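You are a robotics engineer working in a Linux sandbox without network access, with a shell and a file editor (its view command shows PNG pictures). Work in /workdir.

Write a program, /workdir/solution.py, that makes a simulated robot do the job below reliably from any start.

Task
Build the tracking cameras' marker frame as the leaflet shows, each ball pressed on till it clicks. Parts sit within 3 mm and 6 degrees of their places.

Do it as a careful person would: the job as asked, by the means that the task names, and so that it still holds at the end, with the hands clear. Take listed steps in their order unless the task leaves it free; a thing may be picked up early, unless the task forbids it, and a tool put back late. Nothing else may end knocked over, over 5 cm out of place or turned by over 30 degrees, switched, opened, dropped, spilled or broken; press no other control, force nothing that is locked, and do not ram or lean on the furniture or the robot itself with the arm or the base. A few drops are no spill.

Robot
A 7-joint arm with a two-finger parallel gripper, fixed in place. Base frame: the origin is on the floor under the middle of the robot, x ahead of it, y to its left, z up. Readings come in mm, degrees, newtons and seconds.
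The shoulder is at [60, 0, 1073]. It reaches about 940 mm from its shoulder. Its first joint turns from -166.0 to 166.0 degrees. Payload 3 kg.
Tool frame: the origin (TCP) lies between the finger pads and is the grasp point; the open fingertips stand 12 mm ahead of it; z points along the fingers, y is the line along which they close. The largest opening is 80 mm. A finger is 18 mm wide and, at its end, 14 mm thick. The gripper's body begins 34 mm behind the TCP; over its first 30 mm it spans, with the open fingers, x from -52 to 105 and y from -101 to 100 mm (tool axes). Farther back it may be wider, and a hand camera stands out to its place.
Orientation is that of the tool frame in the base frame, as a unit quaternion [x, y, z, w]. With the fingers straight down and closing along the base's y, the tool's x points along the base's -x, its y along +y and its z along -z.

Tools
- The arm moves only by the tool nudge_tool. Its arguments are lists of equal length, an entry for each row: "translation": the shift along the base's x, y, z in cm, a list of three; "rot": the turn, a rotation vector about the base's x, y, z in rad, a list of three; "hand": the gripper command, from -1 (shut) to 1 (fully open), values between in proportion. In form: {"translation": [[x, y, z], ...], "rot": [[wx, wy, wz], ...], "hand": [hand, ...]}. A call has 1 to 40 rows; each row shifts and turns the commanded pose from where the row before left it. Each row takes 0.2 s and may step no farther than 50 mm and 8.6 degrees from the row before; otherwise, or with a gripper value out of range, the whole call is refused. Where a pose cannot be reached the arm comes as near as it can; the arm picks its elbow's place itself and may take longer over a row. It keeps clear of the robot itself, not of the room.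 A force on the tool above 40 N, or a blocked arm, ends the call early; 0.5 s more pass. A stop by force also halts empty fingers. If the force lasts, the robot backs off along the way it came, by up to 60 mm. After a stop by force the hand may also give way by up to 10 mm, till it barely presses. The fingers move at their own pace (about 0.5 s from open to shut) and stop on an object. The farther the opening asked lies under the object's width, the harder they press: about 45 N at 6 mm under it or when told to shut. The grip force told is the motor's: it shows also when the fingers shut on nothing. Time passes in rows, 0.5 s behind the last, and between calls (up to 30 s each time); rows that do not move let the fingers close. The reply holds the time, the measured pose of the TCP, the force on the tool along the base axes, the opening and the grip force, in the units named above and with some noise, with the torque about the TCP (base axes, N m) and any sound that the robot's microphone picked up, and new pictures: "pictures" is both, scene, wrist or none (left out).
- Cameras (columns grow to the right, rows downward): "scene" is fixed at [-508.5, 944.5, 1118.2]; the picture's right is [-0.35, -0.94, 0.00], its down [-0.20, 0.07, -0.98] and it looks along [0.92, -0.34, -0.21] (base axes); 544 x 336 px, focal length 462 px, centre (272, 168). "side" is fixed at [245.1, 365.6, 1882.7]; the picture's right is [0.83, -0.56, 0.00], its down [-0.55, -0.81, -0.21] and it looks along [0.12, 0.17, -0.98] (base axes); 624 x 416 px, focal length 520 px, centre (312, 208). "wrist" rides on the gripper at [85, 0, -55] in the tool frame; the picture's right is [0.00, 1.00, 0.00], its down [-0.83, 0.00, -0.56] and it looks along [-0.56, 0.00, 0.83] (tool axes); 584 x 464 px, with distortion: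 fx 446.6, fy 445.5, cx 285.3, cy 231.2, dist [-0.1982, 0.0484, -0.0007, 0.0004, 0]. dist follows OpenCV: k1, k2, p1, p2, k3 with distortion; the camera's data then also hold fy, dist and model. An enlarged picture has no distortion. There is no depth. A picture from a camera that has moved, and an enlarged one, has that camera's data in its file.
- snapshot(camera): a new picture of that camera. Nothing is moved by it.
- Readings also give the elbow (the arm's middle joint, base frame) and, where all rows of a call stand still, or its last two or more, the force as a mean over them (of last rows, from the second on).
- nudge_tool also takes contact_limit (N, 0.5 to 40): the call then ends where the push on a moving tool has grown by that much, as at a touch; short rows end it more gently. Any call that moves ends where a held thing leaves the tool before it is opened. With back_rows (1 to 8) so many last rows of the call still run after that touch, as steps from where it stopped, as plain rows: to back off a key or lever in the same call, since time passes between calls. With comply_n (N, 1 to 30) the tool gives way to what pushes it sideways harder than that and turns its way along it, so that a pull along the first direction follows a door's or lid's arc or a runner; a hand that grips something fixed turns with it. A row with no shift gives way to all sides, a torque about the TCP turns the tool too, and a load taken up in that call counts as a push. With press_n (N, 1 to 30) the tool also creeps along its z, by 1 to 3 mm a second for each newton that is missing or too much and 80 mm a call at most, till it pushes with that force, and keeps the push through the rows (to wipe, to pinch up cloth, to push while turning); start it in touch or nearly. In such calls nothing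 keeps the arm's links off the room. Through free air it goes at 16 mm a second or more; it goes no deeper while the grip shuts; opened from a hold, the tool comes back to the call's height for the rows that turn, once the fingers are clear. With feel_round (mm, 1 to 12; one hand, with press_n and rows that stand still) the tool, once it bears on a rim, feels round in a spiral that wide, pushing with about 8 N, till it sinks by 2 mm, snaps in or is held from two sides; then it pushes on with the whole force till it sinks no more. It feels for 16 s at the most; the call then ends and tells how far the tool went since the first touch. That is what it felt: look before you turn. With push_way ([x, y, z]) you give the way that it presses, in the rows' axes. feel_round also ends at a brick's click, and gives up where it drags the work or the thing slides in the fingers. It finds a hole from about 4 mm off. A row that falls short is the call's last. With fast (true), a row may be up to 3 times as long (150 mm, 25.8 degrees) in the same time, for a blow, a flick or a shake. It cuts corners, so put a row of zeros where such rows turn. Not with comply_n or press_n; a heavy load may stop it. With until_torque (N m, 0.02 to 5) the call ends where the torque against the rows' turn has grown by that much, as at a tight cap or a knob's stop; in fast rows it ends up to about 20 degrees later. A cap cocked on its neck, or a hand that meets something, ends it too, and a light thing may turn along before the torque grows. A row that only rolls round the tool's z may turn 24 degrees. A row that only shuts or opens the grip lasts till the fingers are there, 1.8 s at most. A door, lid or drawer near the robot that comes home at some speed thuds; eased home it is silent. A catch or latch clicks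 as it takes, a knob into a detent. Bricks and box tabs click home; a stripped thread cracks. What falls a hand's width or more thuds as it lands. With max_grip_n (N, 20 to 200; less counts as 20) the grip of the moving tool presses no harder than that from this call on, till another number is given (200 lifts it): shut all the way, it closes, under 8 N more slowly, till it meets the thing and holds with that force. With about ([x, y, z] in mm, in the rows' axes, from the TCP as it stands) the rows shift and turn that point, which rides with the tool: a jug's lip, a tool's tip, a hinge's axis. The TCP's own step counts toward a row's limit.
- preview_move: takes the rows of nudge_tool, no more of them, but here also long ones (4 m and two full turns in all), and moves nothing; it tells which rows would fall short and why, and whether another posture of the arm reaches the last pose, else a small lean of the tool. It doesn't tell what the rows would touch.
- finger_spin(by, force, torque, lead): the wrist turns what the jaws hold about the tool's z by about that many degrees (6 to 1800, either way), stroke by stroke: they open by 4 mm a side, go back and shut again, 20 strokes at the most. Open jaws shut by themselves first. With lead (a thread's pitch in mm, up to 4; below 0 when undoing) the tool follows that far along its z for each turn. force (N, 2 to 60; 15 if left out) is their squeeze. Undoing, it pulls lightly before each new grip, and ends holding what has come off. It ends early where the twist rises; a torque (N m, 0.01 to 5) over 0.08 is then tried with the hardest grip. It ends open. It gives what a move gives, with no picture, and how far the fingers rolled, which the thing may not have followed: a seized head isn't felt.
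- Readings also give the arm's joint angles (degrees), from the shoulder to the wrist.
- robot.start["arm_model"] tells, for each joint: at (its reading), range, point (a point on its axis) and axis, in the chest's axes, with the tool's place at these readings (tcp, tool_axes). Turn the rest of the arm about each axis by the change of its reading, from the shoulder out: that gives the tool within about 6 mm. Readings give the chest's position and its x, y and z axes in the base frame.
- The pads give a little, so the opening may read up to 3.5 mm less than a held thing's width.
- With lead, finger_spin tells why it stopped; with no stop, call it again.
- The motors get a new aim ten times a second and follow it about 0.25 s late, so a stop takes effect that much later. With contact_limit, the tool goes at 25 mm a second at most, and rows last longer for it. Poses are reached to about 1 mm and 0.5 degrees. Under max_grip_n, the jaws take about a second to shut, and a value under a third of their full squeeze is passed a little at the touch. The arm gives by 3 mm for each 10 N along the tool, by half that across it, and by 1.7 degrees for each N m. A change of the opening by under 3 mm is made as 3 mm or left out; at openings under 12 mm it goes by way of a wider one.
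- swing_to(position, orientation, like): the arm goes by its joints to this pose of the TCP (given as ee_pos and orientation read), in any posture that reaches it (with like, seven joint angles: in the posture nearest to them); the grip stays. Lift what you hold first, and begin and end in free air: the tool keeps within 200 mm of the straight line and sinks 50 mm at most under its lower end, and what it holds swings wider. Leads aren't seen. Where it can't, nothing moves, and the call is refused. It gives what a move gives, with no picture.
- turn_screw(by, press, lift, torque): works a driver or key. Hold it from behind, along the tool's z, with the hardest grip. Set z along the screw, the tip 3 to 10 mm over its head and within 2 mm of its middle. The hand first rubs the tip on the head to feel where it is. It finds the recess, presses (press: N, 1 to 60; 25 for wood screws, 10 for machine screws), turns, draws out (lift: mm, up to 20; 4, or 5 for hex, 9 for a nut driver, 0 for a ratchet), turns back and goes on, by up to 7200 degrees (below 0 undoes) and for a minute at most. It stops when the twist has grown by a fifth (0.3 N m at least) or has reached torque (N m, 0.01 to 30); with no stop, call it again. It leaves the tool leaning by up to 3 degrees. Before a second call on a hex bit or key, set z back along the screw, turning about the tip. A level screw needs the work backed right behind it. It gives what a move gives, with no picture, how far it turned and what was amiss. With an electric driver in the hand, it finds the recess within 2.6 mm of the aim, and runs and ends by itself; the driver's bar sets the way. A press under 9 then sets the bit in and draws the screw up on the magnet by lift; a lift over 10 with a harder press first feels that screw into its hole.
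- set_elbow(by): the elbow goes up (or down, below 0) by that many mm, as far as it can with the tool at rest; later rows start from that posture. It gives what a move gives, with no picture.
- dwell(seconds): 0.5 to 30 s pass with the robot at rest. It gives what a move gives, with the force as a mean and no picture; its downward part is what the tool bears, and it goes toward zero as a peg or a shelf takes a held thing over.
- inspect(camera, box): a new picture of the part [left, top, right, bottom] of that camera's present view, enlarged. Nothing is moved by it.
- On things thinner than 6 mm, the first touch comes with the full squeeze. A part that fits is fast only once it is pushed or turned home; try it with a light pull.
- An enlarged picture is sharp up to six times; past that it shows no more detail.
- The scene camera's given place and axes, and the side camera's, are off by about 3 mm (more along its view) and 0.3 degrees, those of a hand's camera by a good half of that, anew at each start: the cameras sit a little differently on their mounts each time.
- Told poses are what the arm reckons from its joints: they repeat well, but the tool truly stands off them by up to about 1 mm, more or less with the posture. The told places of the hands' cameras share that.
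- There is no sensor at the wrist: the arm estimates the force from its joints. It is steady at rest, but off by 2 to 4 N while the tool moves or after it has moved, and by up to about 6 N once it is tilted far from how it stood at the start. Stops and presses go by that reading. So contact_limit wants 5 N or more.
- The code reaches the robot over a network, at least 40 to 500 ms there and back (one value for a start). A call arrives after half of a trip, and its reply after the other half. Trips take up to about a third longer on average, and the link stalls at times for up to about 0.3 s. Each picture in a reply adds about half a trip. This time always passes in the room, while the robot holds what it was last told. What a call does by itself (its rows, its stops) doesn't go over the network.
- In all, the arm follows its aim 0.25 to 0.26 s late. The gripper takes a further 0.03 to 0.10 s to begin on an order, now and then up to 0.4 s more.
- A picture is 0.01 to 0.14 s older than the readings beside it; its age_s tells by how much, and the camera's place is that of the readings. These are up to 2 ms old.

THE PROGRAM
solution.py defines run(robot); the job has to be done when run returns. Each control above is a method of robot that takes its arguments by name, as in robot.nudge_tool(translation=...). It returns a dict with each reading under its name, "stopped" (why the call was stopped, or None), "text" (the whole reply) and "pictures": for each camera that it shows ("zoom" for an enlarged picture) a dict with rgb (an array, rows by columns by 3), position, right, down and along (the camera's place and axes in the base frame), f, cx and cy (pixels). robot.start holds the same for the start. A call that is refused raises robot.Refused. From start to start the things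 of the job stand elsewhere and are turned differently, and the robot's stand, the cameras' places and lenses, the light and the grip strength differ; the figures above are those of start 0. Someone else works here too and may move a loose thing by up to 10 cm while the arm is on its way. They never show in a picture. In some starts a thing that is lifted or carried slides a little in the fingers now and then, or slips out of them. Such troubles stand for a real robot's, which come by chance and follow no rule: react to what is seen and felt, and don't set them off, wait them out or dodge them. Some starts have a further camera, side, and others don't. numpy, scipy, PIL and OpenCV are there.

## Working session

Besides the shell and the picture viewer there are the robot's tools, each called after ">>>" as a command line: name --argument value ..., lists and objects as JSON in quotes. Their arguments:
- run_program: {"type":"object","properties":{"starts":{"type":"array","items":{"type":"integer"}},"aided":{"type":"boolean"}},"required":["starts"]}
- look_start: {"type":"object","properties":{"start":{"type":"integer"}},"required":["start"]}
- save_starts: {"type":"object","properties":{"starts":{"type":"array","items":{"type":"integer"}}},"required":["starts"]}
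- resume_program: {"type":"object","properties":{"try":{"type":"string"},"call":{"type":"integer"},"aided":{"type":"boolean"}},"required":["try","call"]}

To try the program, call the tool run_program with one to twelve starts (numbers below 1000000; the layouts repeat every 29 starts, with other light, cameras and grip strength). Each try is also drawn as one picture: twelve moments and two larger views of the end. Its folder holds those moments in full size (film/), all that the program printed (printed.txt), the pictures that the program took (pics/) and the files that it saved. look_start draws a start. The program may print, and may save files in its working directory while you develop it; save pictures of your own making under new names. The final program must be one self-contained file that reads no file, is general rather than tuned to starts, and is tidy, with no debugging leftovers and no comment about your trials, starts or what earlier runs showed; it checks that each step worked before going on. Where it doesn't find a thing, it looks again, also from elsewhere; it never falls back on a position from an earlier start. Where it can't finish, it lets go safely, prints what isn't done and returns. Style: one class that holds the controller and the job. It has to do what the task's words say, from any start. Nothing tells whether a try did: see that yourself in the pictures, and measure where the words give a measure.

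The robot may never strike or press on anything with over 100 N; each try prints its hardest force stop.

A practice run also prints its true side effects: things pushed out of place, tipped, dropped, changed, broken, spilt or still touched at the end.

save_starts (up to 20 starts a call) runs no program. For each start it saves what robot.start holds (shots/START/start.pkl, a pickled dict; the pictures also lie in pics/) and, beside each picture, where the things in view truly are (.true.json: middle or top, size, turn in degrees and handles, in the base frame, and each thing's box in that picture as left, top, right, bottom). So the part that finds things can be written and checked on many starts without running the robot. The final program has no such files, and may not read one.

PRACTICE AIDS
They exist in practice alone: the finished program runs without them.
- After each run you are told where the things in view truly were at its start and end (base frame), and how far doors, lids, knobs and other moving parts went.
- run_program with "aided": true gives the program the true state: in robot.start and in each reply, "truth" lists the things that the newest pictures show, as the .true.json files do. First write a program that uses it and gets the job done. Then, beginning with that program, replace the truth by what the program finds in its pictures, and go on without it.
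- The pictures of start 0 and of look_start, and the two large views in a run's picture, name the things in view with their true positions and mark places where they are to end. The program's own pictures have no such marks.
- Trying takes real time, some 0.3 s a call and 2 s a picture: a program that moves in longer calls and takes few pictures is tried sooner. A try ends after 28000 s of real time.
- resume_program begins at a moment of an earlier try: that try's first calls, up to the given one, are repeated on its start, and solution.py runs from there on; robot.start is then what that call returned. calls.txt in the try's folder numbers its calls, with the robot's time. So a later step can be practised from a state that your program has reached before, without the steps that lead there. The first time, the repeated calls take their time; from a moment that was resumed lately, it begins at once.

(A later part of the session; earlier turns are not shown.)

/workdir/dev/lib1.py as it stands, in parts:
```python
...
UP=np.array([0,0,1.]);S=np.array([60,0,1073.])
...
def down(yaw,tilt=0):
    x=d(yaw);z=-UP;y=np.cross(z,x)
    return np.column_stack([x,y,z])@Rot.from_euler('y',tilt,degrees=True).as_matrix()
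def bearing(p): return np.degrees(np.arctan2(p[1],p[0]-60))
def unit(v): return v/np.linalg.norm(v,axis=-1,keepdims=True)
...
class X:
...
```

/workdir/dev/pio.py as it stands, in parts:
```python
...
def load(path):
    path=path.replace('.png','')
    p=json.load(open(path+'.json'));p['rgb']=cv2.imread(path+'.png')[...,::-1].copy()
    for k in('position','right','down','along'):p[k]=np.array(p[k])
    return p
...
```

View /workdir/tmp/a.png

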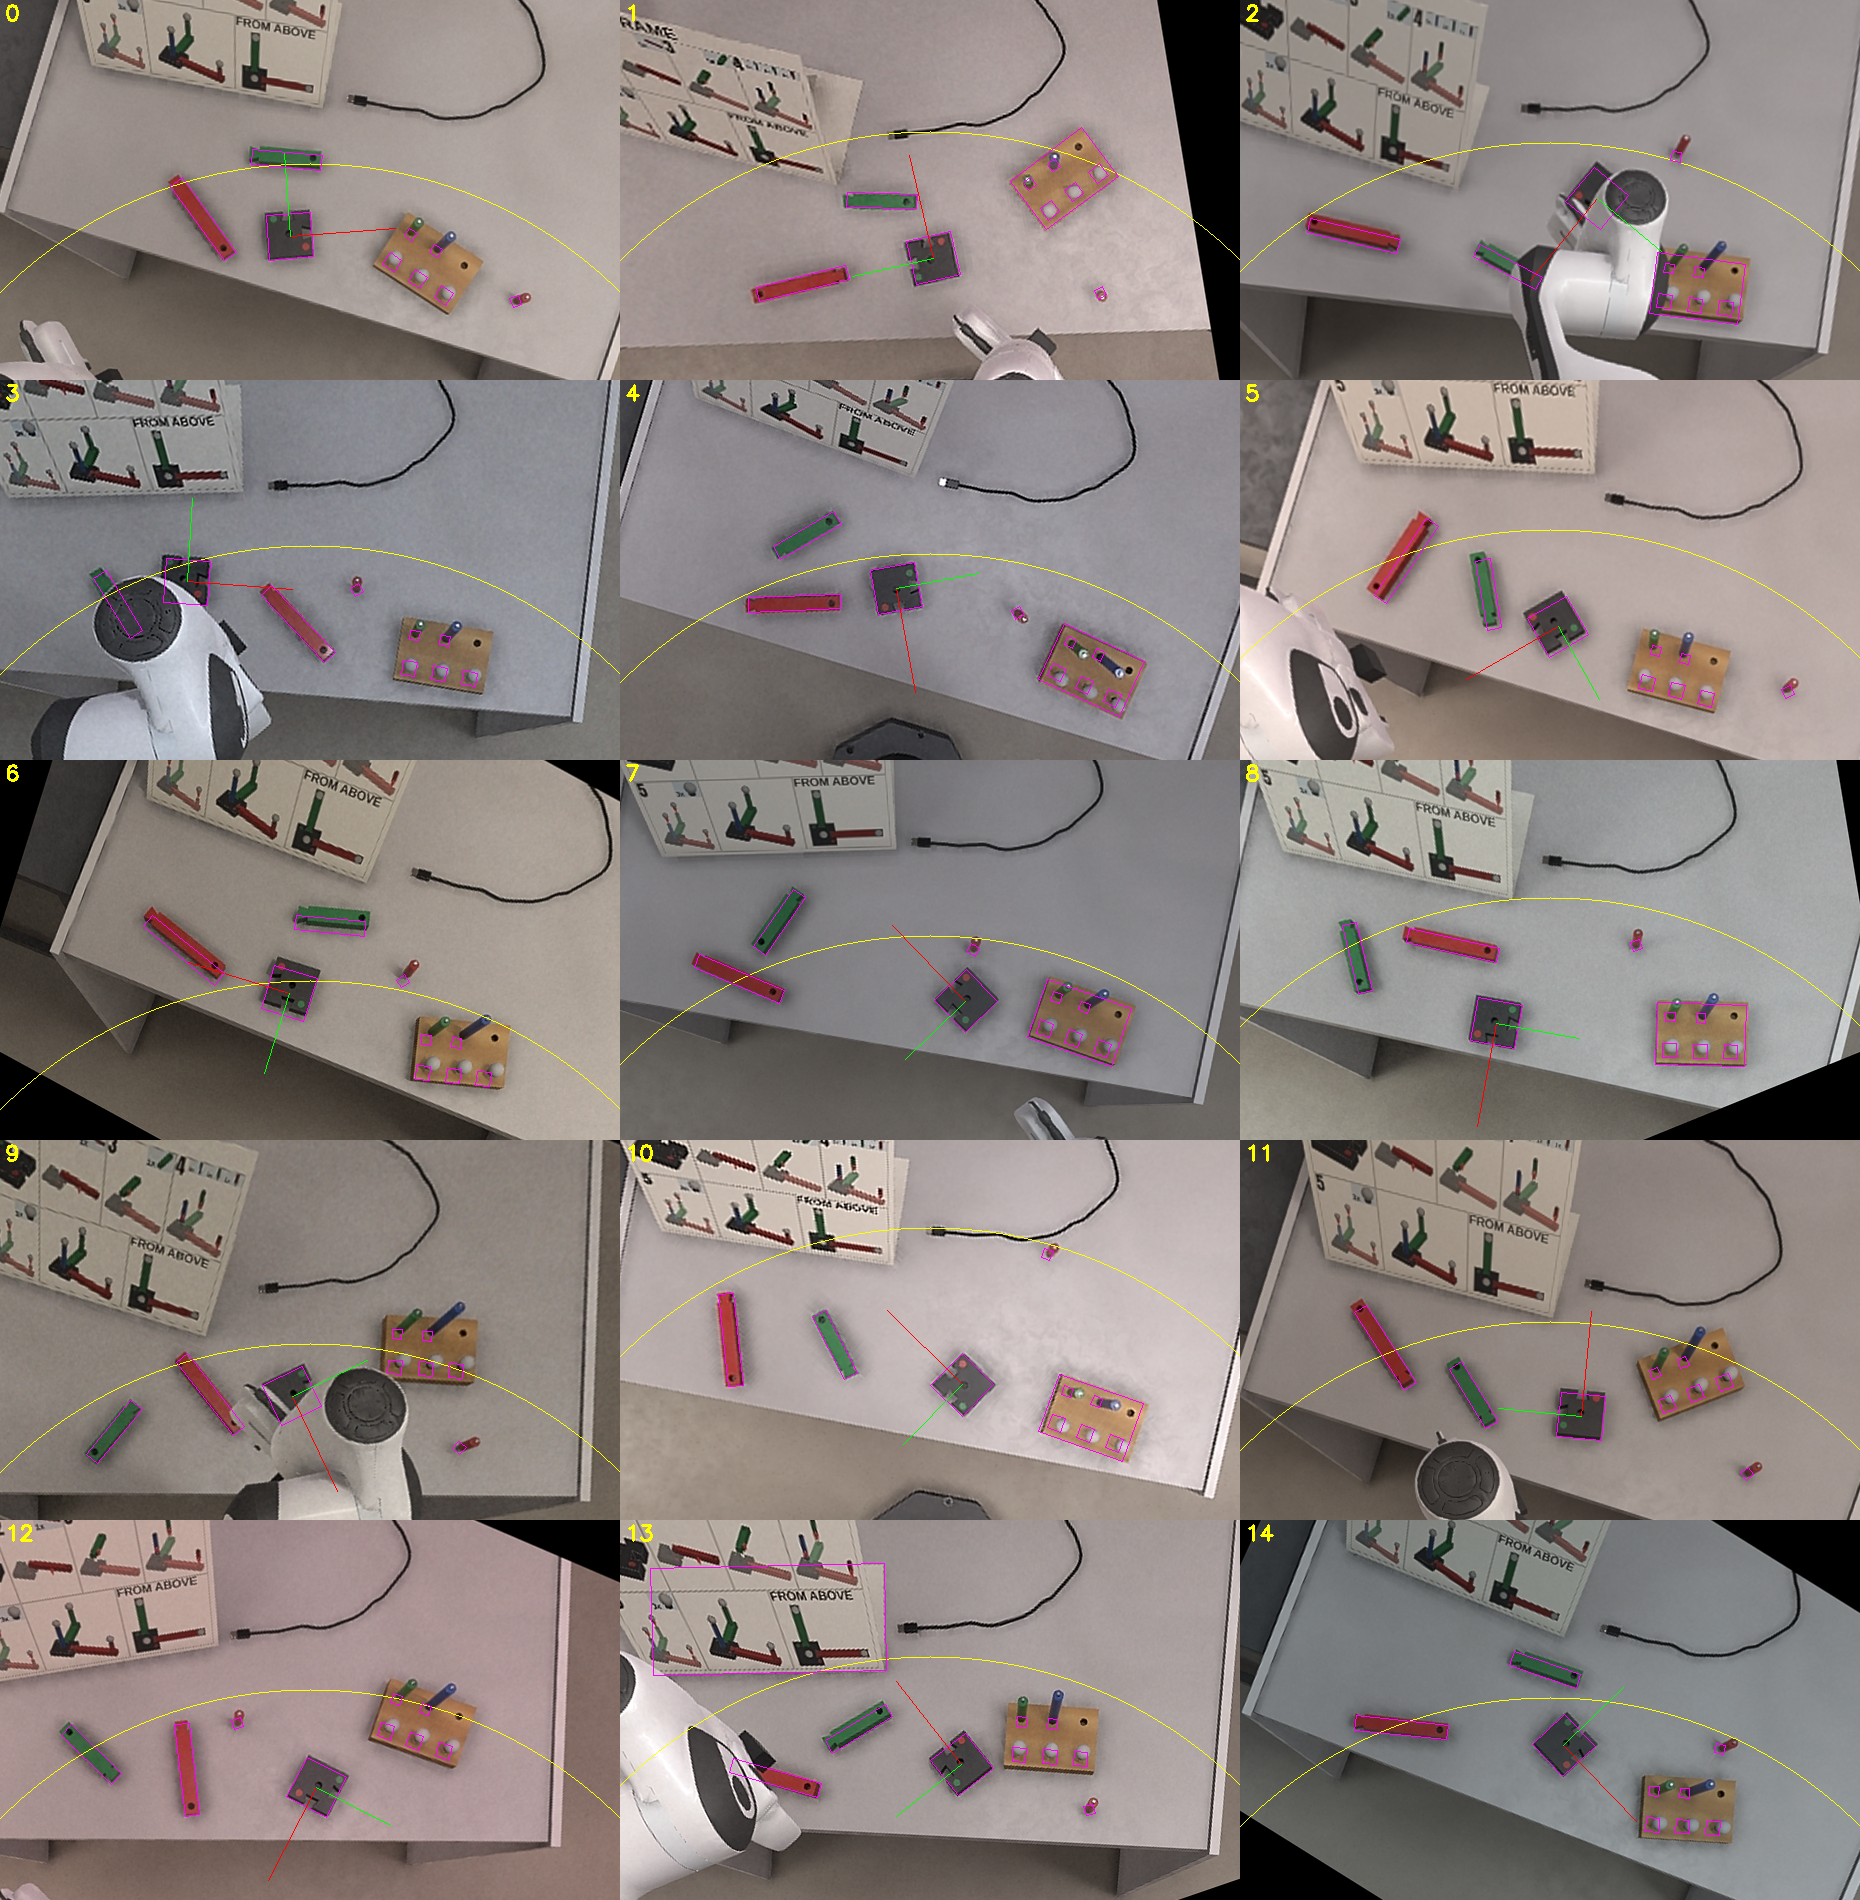

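View /workdir/tmp/b.png

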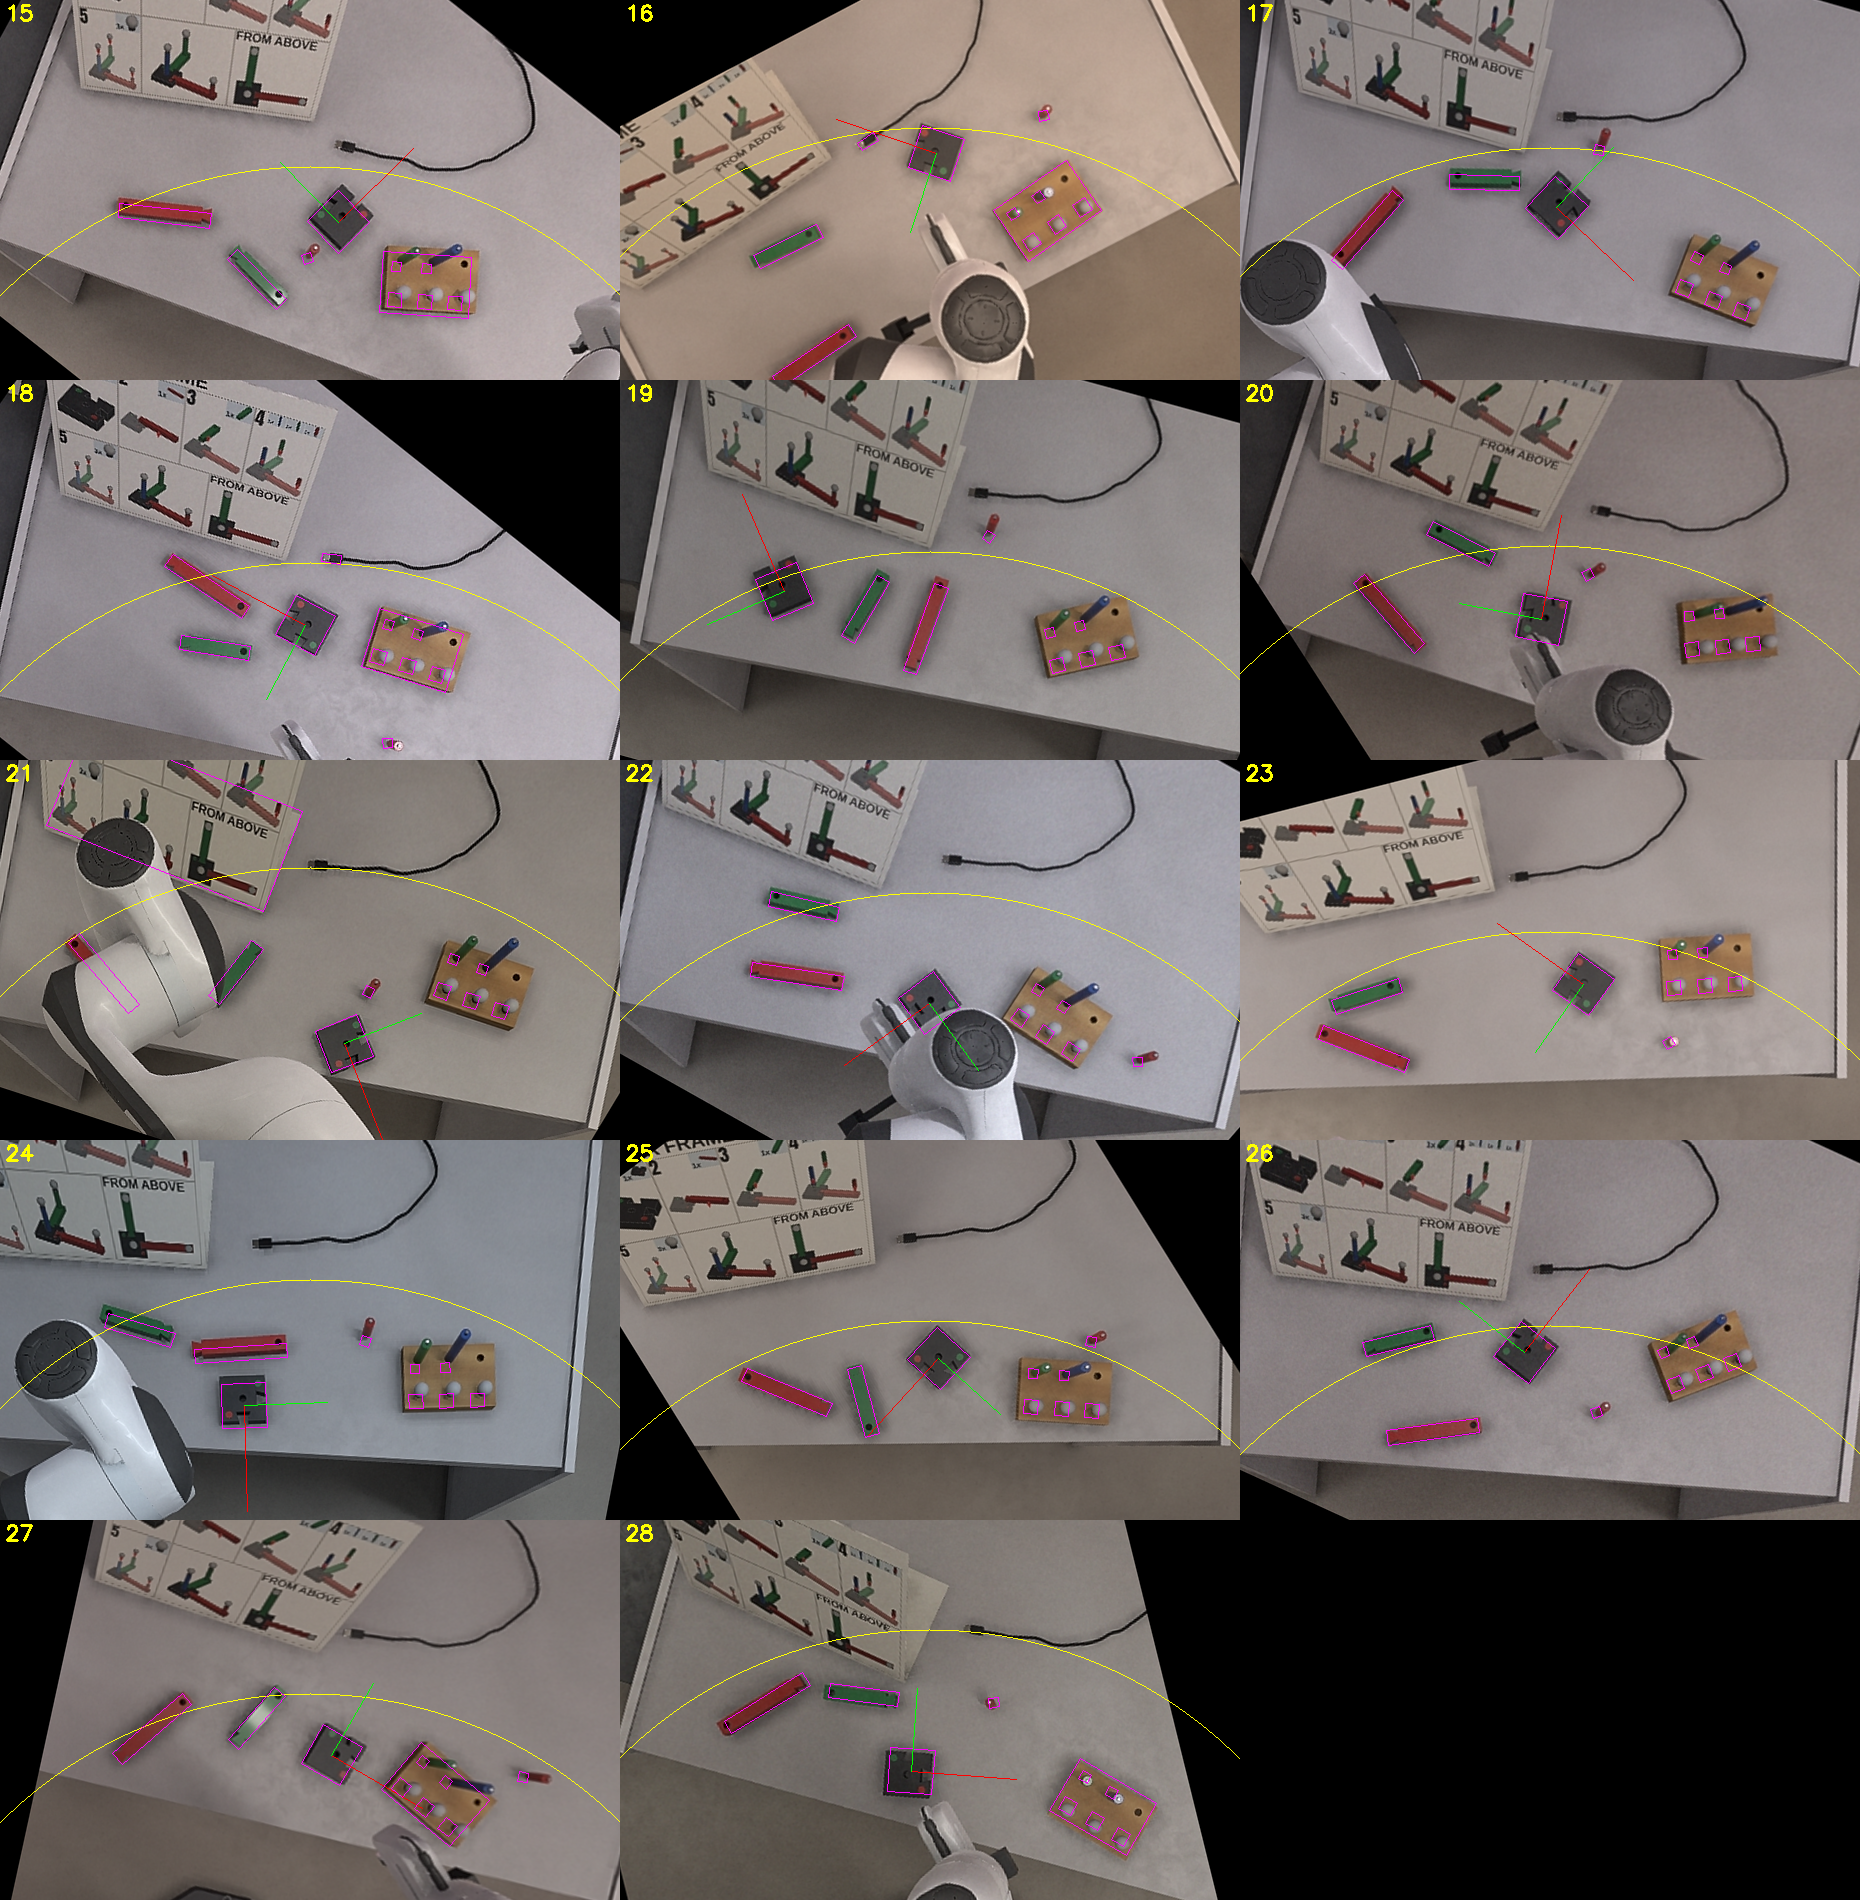

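```bash
cd /workdir; cat > dev/k1.py <<'EOF'
import pickle,numpy as np,sys
sys.path.insert(0,'dev')
from scipy.spatial.transform import Rotation as Rot
from lib1 import down,bearing,unit,UP
S=np.array([60,0,1073.])
def posture(p,R,swivel=0.0):
    L1,L2=np.hypot(316,82.5),np.hypot(384,82.5);a1,a2=np.arctan2(82.5,316),np.arctan2(82.5,384)
    dot=lambda a,b:(a*b).sum(-1,keepdims=True)
    ang=lambda a,b,ax:np.arctan2(dot(np.cross(a,b),ax),dot(a,b))
    z=R[...,2];F=p-207*z-S;o=unit(F*[1,1,0]);o=unit(o-dot(o,z)*z)
    sw=np.radians(swivel)[...,None] if np.ndim(swivel) else np.radians(swivel)
    for _ in range(12):
        W=F-88*o;D=np.sqrt(dot(W,W));w=W/D
        lift=unit(UP-w[...,2:]*w);lift=lift*np.cos(sw)+np.cross(w,lift)*np.sin(sw)
        b=np.arccos(np.clip((D*D-L1*L1-L2*L2)/(2*L1*L2),-1,1))
        rise=np.arctan2(L2*np.sin(b),L1+L2*np.cos(b))+a1;j4=b+a1+a2
        f=w*np.cos(rise-j4)+lift*np.sin(rise-j4)
        n=unit(f-dot(f,z)*z);gap=np.linalg.norm(n-o,axis=-1);o=unit(o+n)
    upper=w*np.cos(rise)+lift*np.sin(rise);hinge=np.cross(lift,w)
    j1=np.arctan2(upper[...,1:2],upper[...,:1]);j2=np.arccos(upper[...,2:])
    back=dot(upper*[1,1,0],w)<0
    j1=np.where(back,(j1+2*np.pi)%(2*np.pi)-np.pi,j1);j2=np.where(back,-j2,j2)
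    j3=ang(np.concatenate([-np.sin(j1),np.cos(j1),0*j1],-1),hinge,upper)
    j5=ang(hinge,unit(np.cross(f,z)),f);j6=np.arccos(dot(f,z))
    j7=(ang(-o,R[...,0],z)+np.radians(225))%(2*np.pi)-np.radians(225)
    return np.degrees(np.concatenate([j1,j2,j3,j4,j5,j6,j7],-1)),L1+L2-D[...,0],gap
def fk(m,q):
    R=np.eye(3);t=np.zeros(3)
    for a,p,d in zip(m['axis'],m['point'],np.array(q)-m['at']):
        r=Rot.from_rotvec(np.radians(d)*unit(np.array(a))).as_matrix();p=np.array(p)
        t=t+R@(p-r@p);R=R@r
    return R@m['tcp']+t+[0,0,1072.9],R@np.array(m['tool_axes']).T
if __name__=='__main__':
    np.set_printoptions(precision=1,suppress=True,linewidth=170)
    for s in range(29):
        d=pickle.load(open(f'shots/{s}/start.pkl','rb'));p=np.array(d['ee_pos'])
        print(s,p,round(bearing(p)),round(np.hypot(p[0]-60,p[1])),d['joint angles'],d['chest position'],d['arm_model']['point'][0])
    m=d['arm_model']
    for r in(450,600,700,780):
      for yaw,tilt in((45,0),(180,15)):
        for sw in(-60,-30,0,30,60):
            p=S+[r,0,790-1073];R=down(yaw,tilt);q,sl,gap=posture(p,R,sw);P,Q=fk(m,q)
            print(r,yaw,sw,q,round(sl),round(gap,4),P-p,np.degrees(Rot.from_matrix(Q@R.T).magnitude()).round(2))
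EOF
python3 dev/k1.py
```

```text
0 [  -5.   461.8 1086.7] 98 466 [49.5, -21.0, 44.7, 131.9, 16.3, 64.3, 85.0] [-0.0, 0.0, 1072.9] [60.0, 0.0, 0.0]
1 [ 490.8  164.6 1038.9] 21 461 [20.8, -12.6, 0.1, 137.7, 0.0, 54.9, 20.8] [-0.0, -0.1, 1072.9] [60.0, 0.0, 0.0]
2 [ 364.7  326.8 1022.9] 47 447 [45.6, -13.8, 1.4, 141.5, 0.4, 52.4, 46.6] [-0.2, 0.0, 1073.1] [60.0, 0.0, 0.0]
3 [ 310.5  457.  1116. ] 61 521 [61.1, -6.3, 0.1, 119.2, 0.0, 67.2, 61.2] [0.1, -0.1, 1072.8] [60.0, 0.0, 0.0]
4 [ 416.4  349.7 1090.5] 44 499 [42.5, -9.1, 1.9, 126.1, 0.3, 63.0, 44.2] [0.0, -0.1, 1073.1] [60.0, 0.0, 0.0]
5 [  90.3  472.1 1073.1] 86 473 [69.8, -13.2, 15.7, 132.5, 4.1, 60.4, 83.1] [0.1, -0.1, 1072.9] [60.0, 0.0, 0.0]
6 [ 337.4  348.3 1082.9] 51 445 [51.2, -18.1, 0.2, 136.3, 0.1, 61.8, 51.4] [-0.1, 0.2, 1072.9] [60.0, 0.0, 0.0]
7 [ 428.8  226.8 1073.3] 32 433 [29.3, -19.8, 2.2, 139.4, 0.9, 60.4, 30.9] [-0.0, -0.2, 1072.8] [60.0, 0.0, 0.0]
8 [ 481.8   69.1 1022.1] 9 427 [8.9, -17.2, 0.3, 145.0, 0.1, 52.2, 9.1] [-0.2, -0.0, 1073.1] [60.0, 0.0, 0.0]
9 [ 342.   443.4 1057.9] 58 525 [57.4, -3.0, 0.1, 124.1, 0.0, 58.8, 57.6] [0.1, -0.2, 1073.0] [60.0, 0.0, 0.0]
10 [ 373.5 -137.9 1108.3] -24 342 [-22.2, -38.9, -1.3, 149.1, -0.9, 69.8, -22.9] [0.1, -0.2, 1073.0] [60.0, 0.0, 0.0]
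11 [ 161.   377.5 1051.1] 75 391 [72.7, -26.4, 2.2, 148.5, 1.2, 57.8, 73.9] [-0.1, 0.1, 1073.2] [60.0, 0.0, 0.0]
12 [  72.9  483.7 1119. ] 88 484 [64.5, -14.0, 22.2, 125.8, 5.7, 67.3, 83.9] [-0.0, 0.0, 1072.9] [60.0, 0.0, 0.0]
13 [ 229.6  472.4 1061.8] 70 502 [68.6, -7.1, 1.6, 128.2, 0.2, 58.9, 70.1] [0.1, 0.0, 1073.0] [60.0, 0.0, 0.0]
14 [ -43.5  392.5 1122.5] 105 406 [72.8, -30.8, 27.6, 137.8, 14.5, 70.5, 92.1] [-0.0, 0.0, 1073.1] [60.0, 0.0, 0.0]
15 [ 480.6  237.1 1105.8] 29 483 [28.8, -12.6, 0.6, 127.4, 0.1, 65.2, 29.3] [0.1, -0.1, 1073.1] [60.0, 0.0, 0.0]
16 [ 345.6  439.8 1094.6] 57 524 [56.9, -4.9, 0.1, 120.7, 0.0, 64.2, 57.0] [-0.0, 0.1, 1073.1] [60.0, 0.0, 0.0]
17 [  75.   455.4 1112.6] 88 456 [64.6, -19.0, 21.5, 131.3, 7.5, 66.6, 82.0] [-0.0, -0.0, 1073.2] [60.0, 0.0, 0.0]
18 [ 265.9  373.8 1019.8] 61 427 [60.8, -17.1, 0.3, 145.3, 0.1, 51.8, 61.1] [0.0, -0.1, 1073.0] [60.0, 0.0, 0.0]
19 [ 342.   158.  1086.4] 29 323 [27.3, -42.3, 1.8, 154.5, 1.3, 67.8, 28.1] [0.0, -0.3, 1073.0] [60.0, 0.0, 0.0]
20 [ 208.9  472.  1017.8] 72 495 [72.4, -5.3, 0.1, 133.2, 0.0, 52.1, 72.5] [0.0, 0.1, 1072.9] [60.0, 0.0, 0.0]
21 [ 120.5  544.2 1047.9] 84 548 [83.7, 1.3, -0.1, 120.4, 0.0, 58.3, 83.7] [-0.0, 0.1, 1072.9] [60.0, 0.0, 0.0]
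22 [ 198.3  388.  1090.5] 70 412 [68.4, -24.6, 1.8, 141.0, 0.8, 63.6, 69.6] [-0.0, -0.1, 1072.9] [60.0, 0.0, 0.0]
23 [ 194.1  405.1 1039.3] 72 427 [70.3, -18.7, 1.3, 143.7, 0.5, 55.1, 71.2] [0.0, 0.2, 1072.9] [60.0, 0.0, 0.0]
24 [ 145.3  447.9 1086.2] 79 456 [74.9, -16.5, 4.0, 134.4, 1.5, 62.0, 78.2] [-0.1, -0.0, 1073.2] [60.0, 0.0, 0.0]
25 [ 177.1  329.7 1066.9] 70 350 [69.2, -35.5, 1.1, 153.0, 0.8, 62.6, 69.8] [0.1, -0.0, 1073.1] [60.0, 0.0, 0.0]
26 [ 414.7   15.6 1065.6] 3 355 [2.1, -34.4, 0.4, 152.4, 0.2, 62.0, 2.3] [-0.1, -0.0, 1073.0] [60.0, 0.0, 0.0]
27 [ 356.1  432.1 1063.9] 56 524 [55.2, -3.6, 0.4, 123.9, 0.0, 59.7, 55.6] [-0.1, 0.1, 1073.0] [60.0, 0.0, 0.0]
28 [ 367.6  295.  1088. ] 44 426 [42.7, -21.9, 1.0, 139.0, 0.4, 62.9, 43.4] [-0.0, 0.1, 1073.0] [60.0, 0.0, 0.0]
450 45 -60 [ 80.8  63.8 -71.6 138.3  84.4  58.8  83.4] 311 0.0 [-0.   0.  -0.1] 0.0
450 45 -30 [ 64.   36.8 -54.9 140.2  63.3  33.3  91.3] 321 0.0 [ 0.  -0.  -0.1] 0.0
450 45 0 [   0.    18.9    0.   145.7    0.    15.4 -225. ] 349 0.0 [ 0.1  0.  -0.1] 0.01
450 45 30 [ -64.    36.8   54.9  140.2  -63.3   33.3 -181.3] 321 0.0 [ 0.1 -0.  -0.1] 0.01
450 45 60 [ -80.8   63.8   71.6  138.3  -84.4   58.8 -173.4] 311 0.0 [ 0.  -0.  -0.2] 0.01
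450 180 -60 [ 74.   64.7 -71.4 129.6  68.4  70.7 -43.9] 268 0.0 [ 0.  -0.  -0.1] 0.0
450 180 -30 [ 57.2  38.1 -53.3 132.6  43.6  48.8 -30.3] 282 0.0 [ 0.  -0.1 -0.1] 0.0
450 180 0 [ -0.   21.9   0.  135.4   0.   37.7   0. ] 296 0.0 [ 0.1 -0.  -0.1] 0.01
450 180 30 [-57.2  38.1  53.3 132.6 -43.6  48.8  30.3] 282 0.0 [ 0.1 -0.1 -0.1] 0.01
450 180 60 [-74.   64.7  71.4 129.6 -68.4  70.7  43.9] 268 0.0 [ 0.1 -0.1 -0.2] 0.01
600 45 -60 [ 60.2  68.8 -66.9 109.3  75.6  62.3  93.8] 177 0.0 [ 0.   0.1 -0.1] 0.0
600 45 -30 [ 42.5  46.3 -43.2 112.   48.2  41.6 104.7] 188 0.0 [ 0.   0.  -0.1] 0.0
600 45 0 [   0.    34.5    0.   115.2    0.    30.3 -225. ] 202 0.0 [ 0.1  0.  -0.1] 0.01
600 45 30 [ -42.5   46.3   43.2  112.   -48.2   41.6 -194.7] 188 0.0 [ 0.1  0.  -0.1] 0.01
600 45 60 [ -60.2   68.8   66.9  109.3  -75.6   62.3 -183.8] 177 0.0 [ 0.1 -0.  -0.2] 0.01
600 180 -60 [ 52.6  70.4 -66.1  97.4  62.7  77.3 -33.6] 131 0.0 [ 0.  -0.  -0.1] 0.01
600 180 -30 [ 35.7  49.8 -40.6 100.   35.5  60.7 -21.3] 141 0.0 [ 0.1 -0.  -0.1] 0.01
600 180 0 [ -0.   39.8   0.  101.9   0.   53.3   0. ] 148 0.0 [ 0.1 -0.  -0.1] 0.01
600 180 30 [-35.7  49.8  40.6 100.  -35.5  60.7  21.3] 141 0.0 [ 0.1 -0.1 -0.1] 0.01
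600 180 60 [-52.6  70.4  66.1  97.4 -62.7  77.3  33.6] 131 0.0 [ 0.1 -0.1 -0.2] 0.01
700 45 -60 [ 44.9  74.  -63.4  84.4  69.8  66.4 103.6] 88 0.0 [ 0.   0.1 -0.1] 0.01
700 45 -30 [ 29.4  56.3 -36.6  86.9  40.1  50.4 113.8] 96 0.0 [ 0.   0.1 -0.1] 0.01
700 45 0 [   0.    48.1    0.    89.     0.    42.8 -225. ] 103 0.0 [ 0.1  0.1 -0.1] 0.01
700 45 30 [ -29.4   56.3   36.6   86.9  -40.1   50.4 -203.8] 96 0.0 [ 0.1  0.  -0.1] 0.01
700 45 60 [ -44.9   74.    63.4   84.4  -69.8   66.4 -193.6] 88 0.0 [ 0.1  0.  -0.2] 0.01
700 180 -60 [ 34.2  77.4 -62.1  65.5  59.7  84.8 -22.8] 40 0.0 [ 0.1  0.  -0.1] 0.01
700 180 -30 [ 21.5  63.4 -33.9  67.8  31.4  73.3 -13.8] 45 0.0 [ 0.1  0.  -0.1] 0.01
700 180 0 [-0.  57.3 -0.  69.1  0.  68.6  0. ] 48 0.0 [ 0.1 -0.  -0.1] 0.01
700 180 30 [-21.5  63.4  33.9  67.8 -31.4  73.3  13.8] 45 0.0 [ 0.1 -0.  -0.1] 0.01
700 180 60 [-34.2  77.4  62.1  65.5 -59.7  84.8  22.8] 40 0.0 [ 0.1 -0.  -0.2] 0.01
780 45 -60 [ 27.2  81.8 -60.4  52.4  64.5  72.6 115.9] 18 0.0 [ 0.   0.1 -0.1] 0.01
780 45 -30 [ 16.9  70.5 -31.8  54.6  34.   62.7 122.9] 21 0.0 [ 0.1  0.1 -0.1] 0.01
780 45 0 [   0.    65.6    0.    56.1    0.    58.3 -225. ] 23 0.0 [ 0.1  0.1 -0.1] 0.01
780 45 30 [ -16.9   70.5   31.8   54.6  -34.    62.7 -212.9] 21 0.0 [ 0.1  0.  -0.1] 0.01
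780 45 60 [ -27.2   81.8   60.4   52.4  -64.5   72.6 -205.9] 18 0.0 [ 0.1  0.  -0.1] 0.01
780 180 -60 [ 13.8  87.3 -59.8  26.8  58.9  94.2  -9.4] -33 0.0 [-32.8  -0.6   2.6] 0.01
780 180 -30 [  8.   81.9 -30.2  26.8  29.6  89.9  -5.4] -32 0.0 [-31.9  -0.3   2.5] 0.01
780 180 0 [-0.  80.  -0.  26.8  0.  88.3  0. ] -32 0.0 [-31.4  -0.    2.4] 0.01
780 180 30 [ -8.   81.9  30.2  26.8 -29.6  89.9   5.4] -32 0.0 [-31.8   0.3   2.5] 0.01
780 180 60 [-13.8  87.3  59.8  26.8 -58.9  94.2   9.4] -33 0.0 [-32.7   0.6   2.5] 0.01
```

```bash
cd /workdir; cat > dev/e7.py <<'EOF'
def run(robot):
    s=X(robot);b0=bearing(s.p);log=[]
    for k in range(-3,4):
        b=b0+25*k
        p=S*[1,1,0]+520*d(b)+UP*1280;R=down(b+180,15)
        q,sl,gap=posture(p,R)
        try: robot.swing_to(position=list(p),orientation=list(Rot.from_matrix(R).as_quat()),like=list(q))
        except robot.Refused as e: print('refused',b,e);continue
        r=robot.snapshot(camera='wrist');log.append(r);print(round(b),r['time'])
    pickle.dump(log,open('survey.pkl','wb'))
EOF
cat dev/lib1.py dev/e7.py > solution.py
```

```text
(no output)
```

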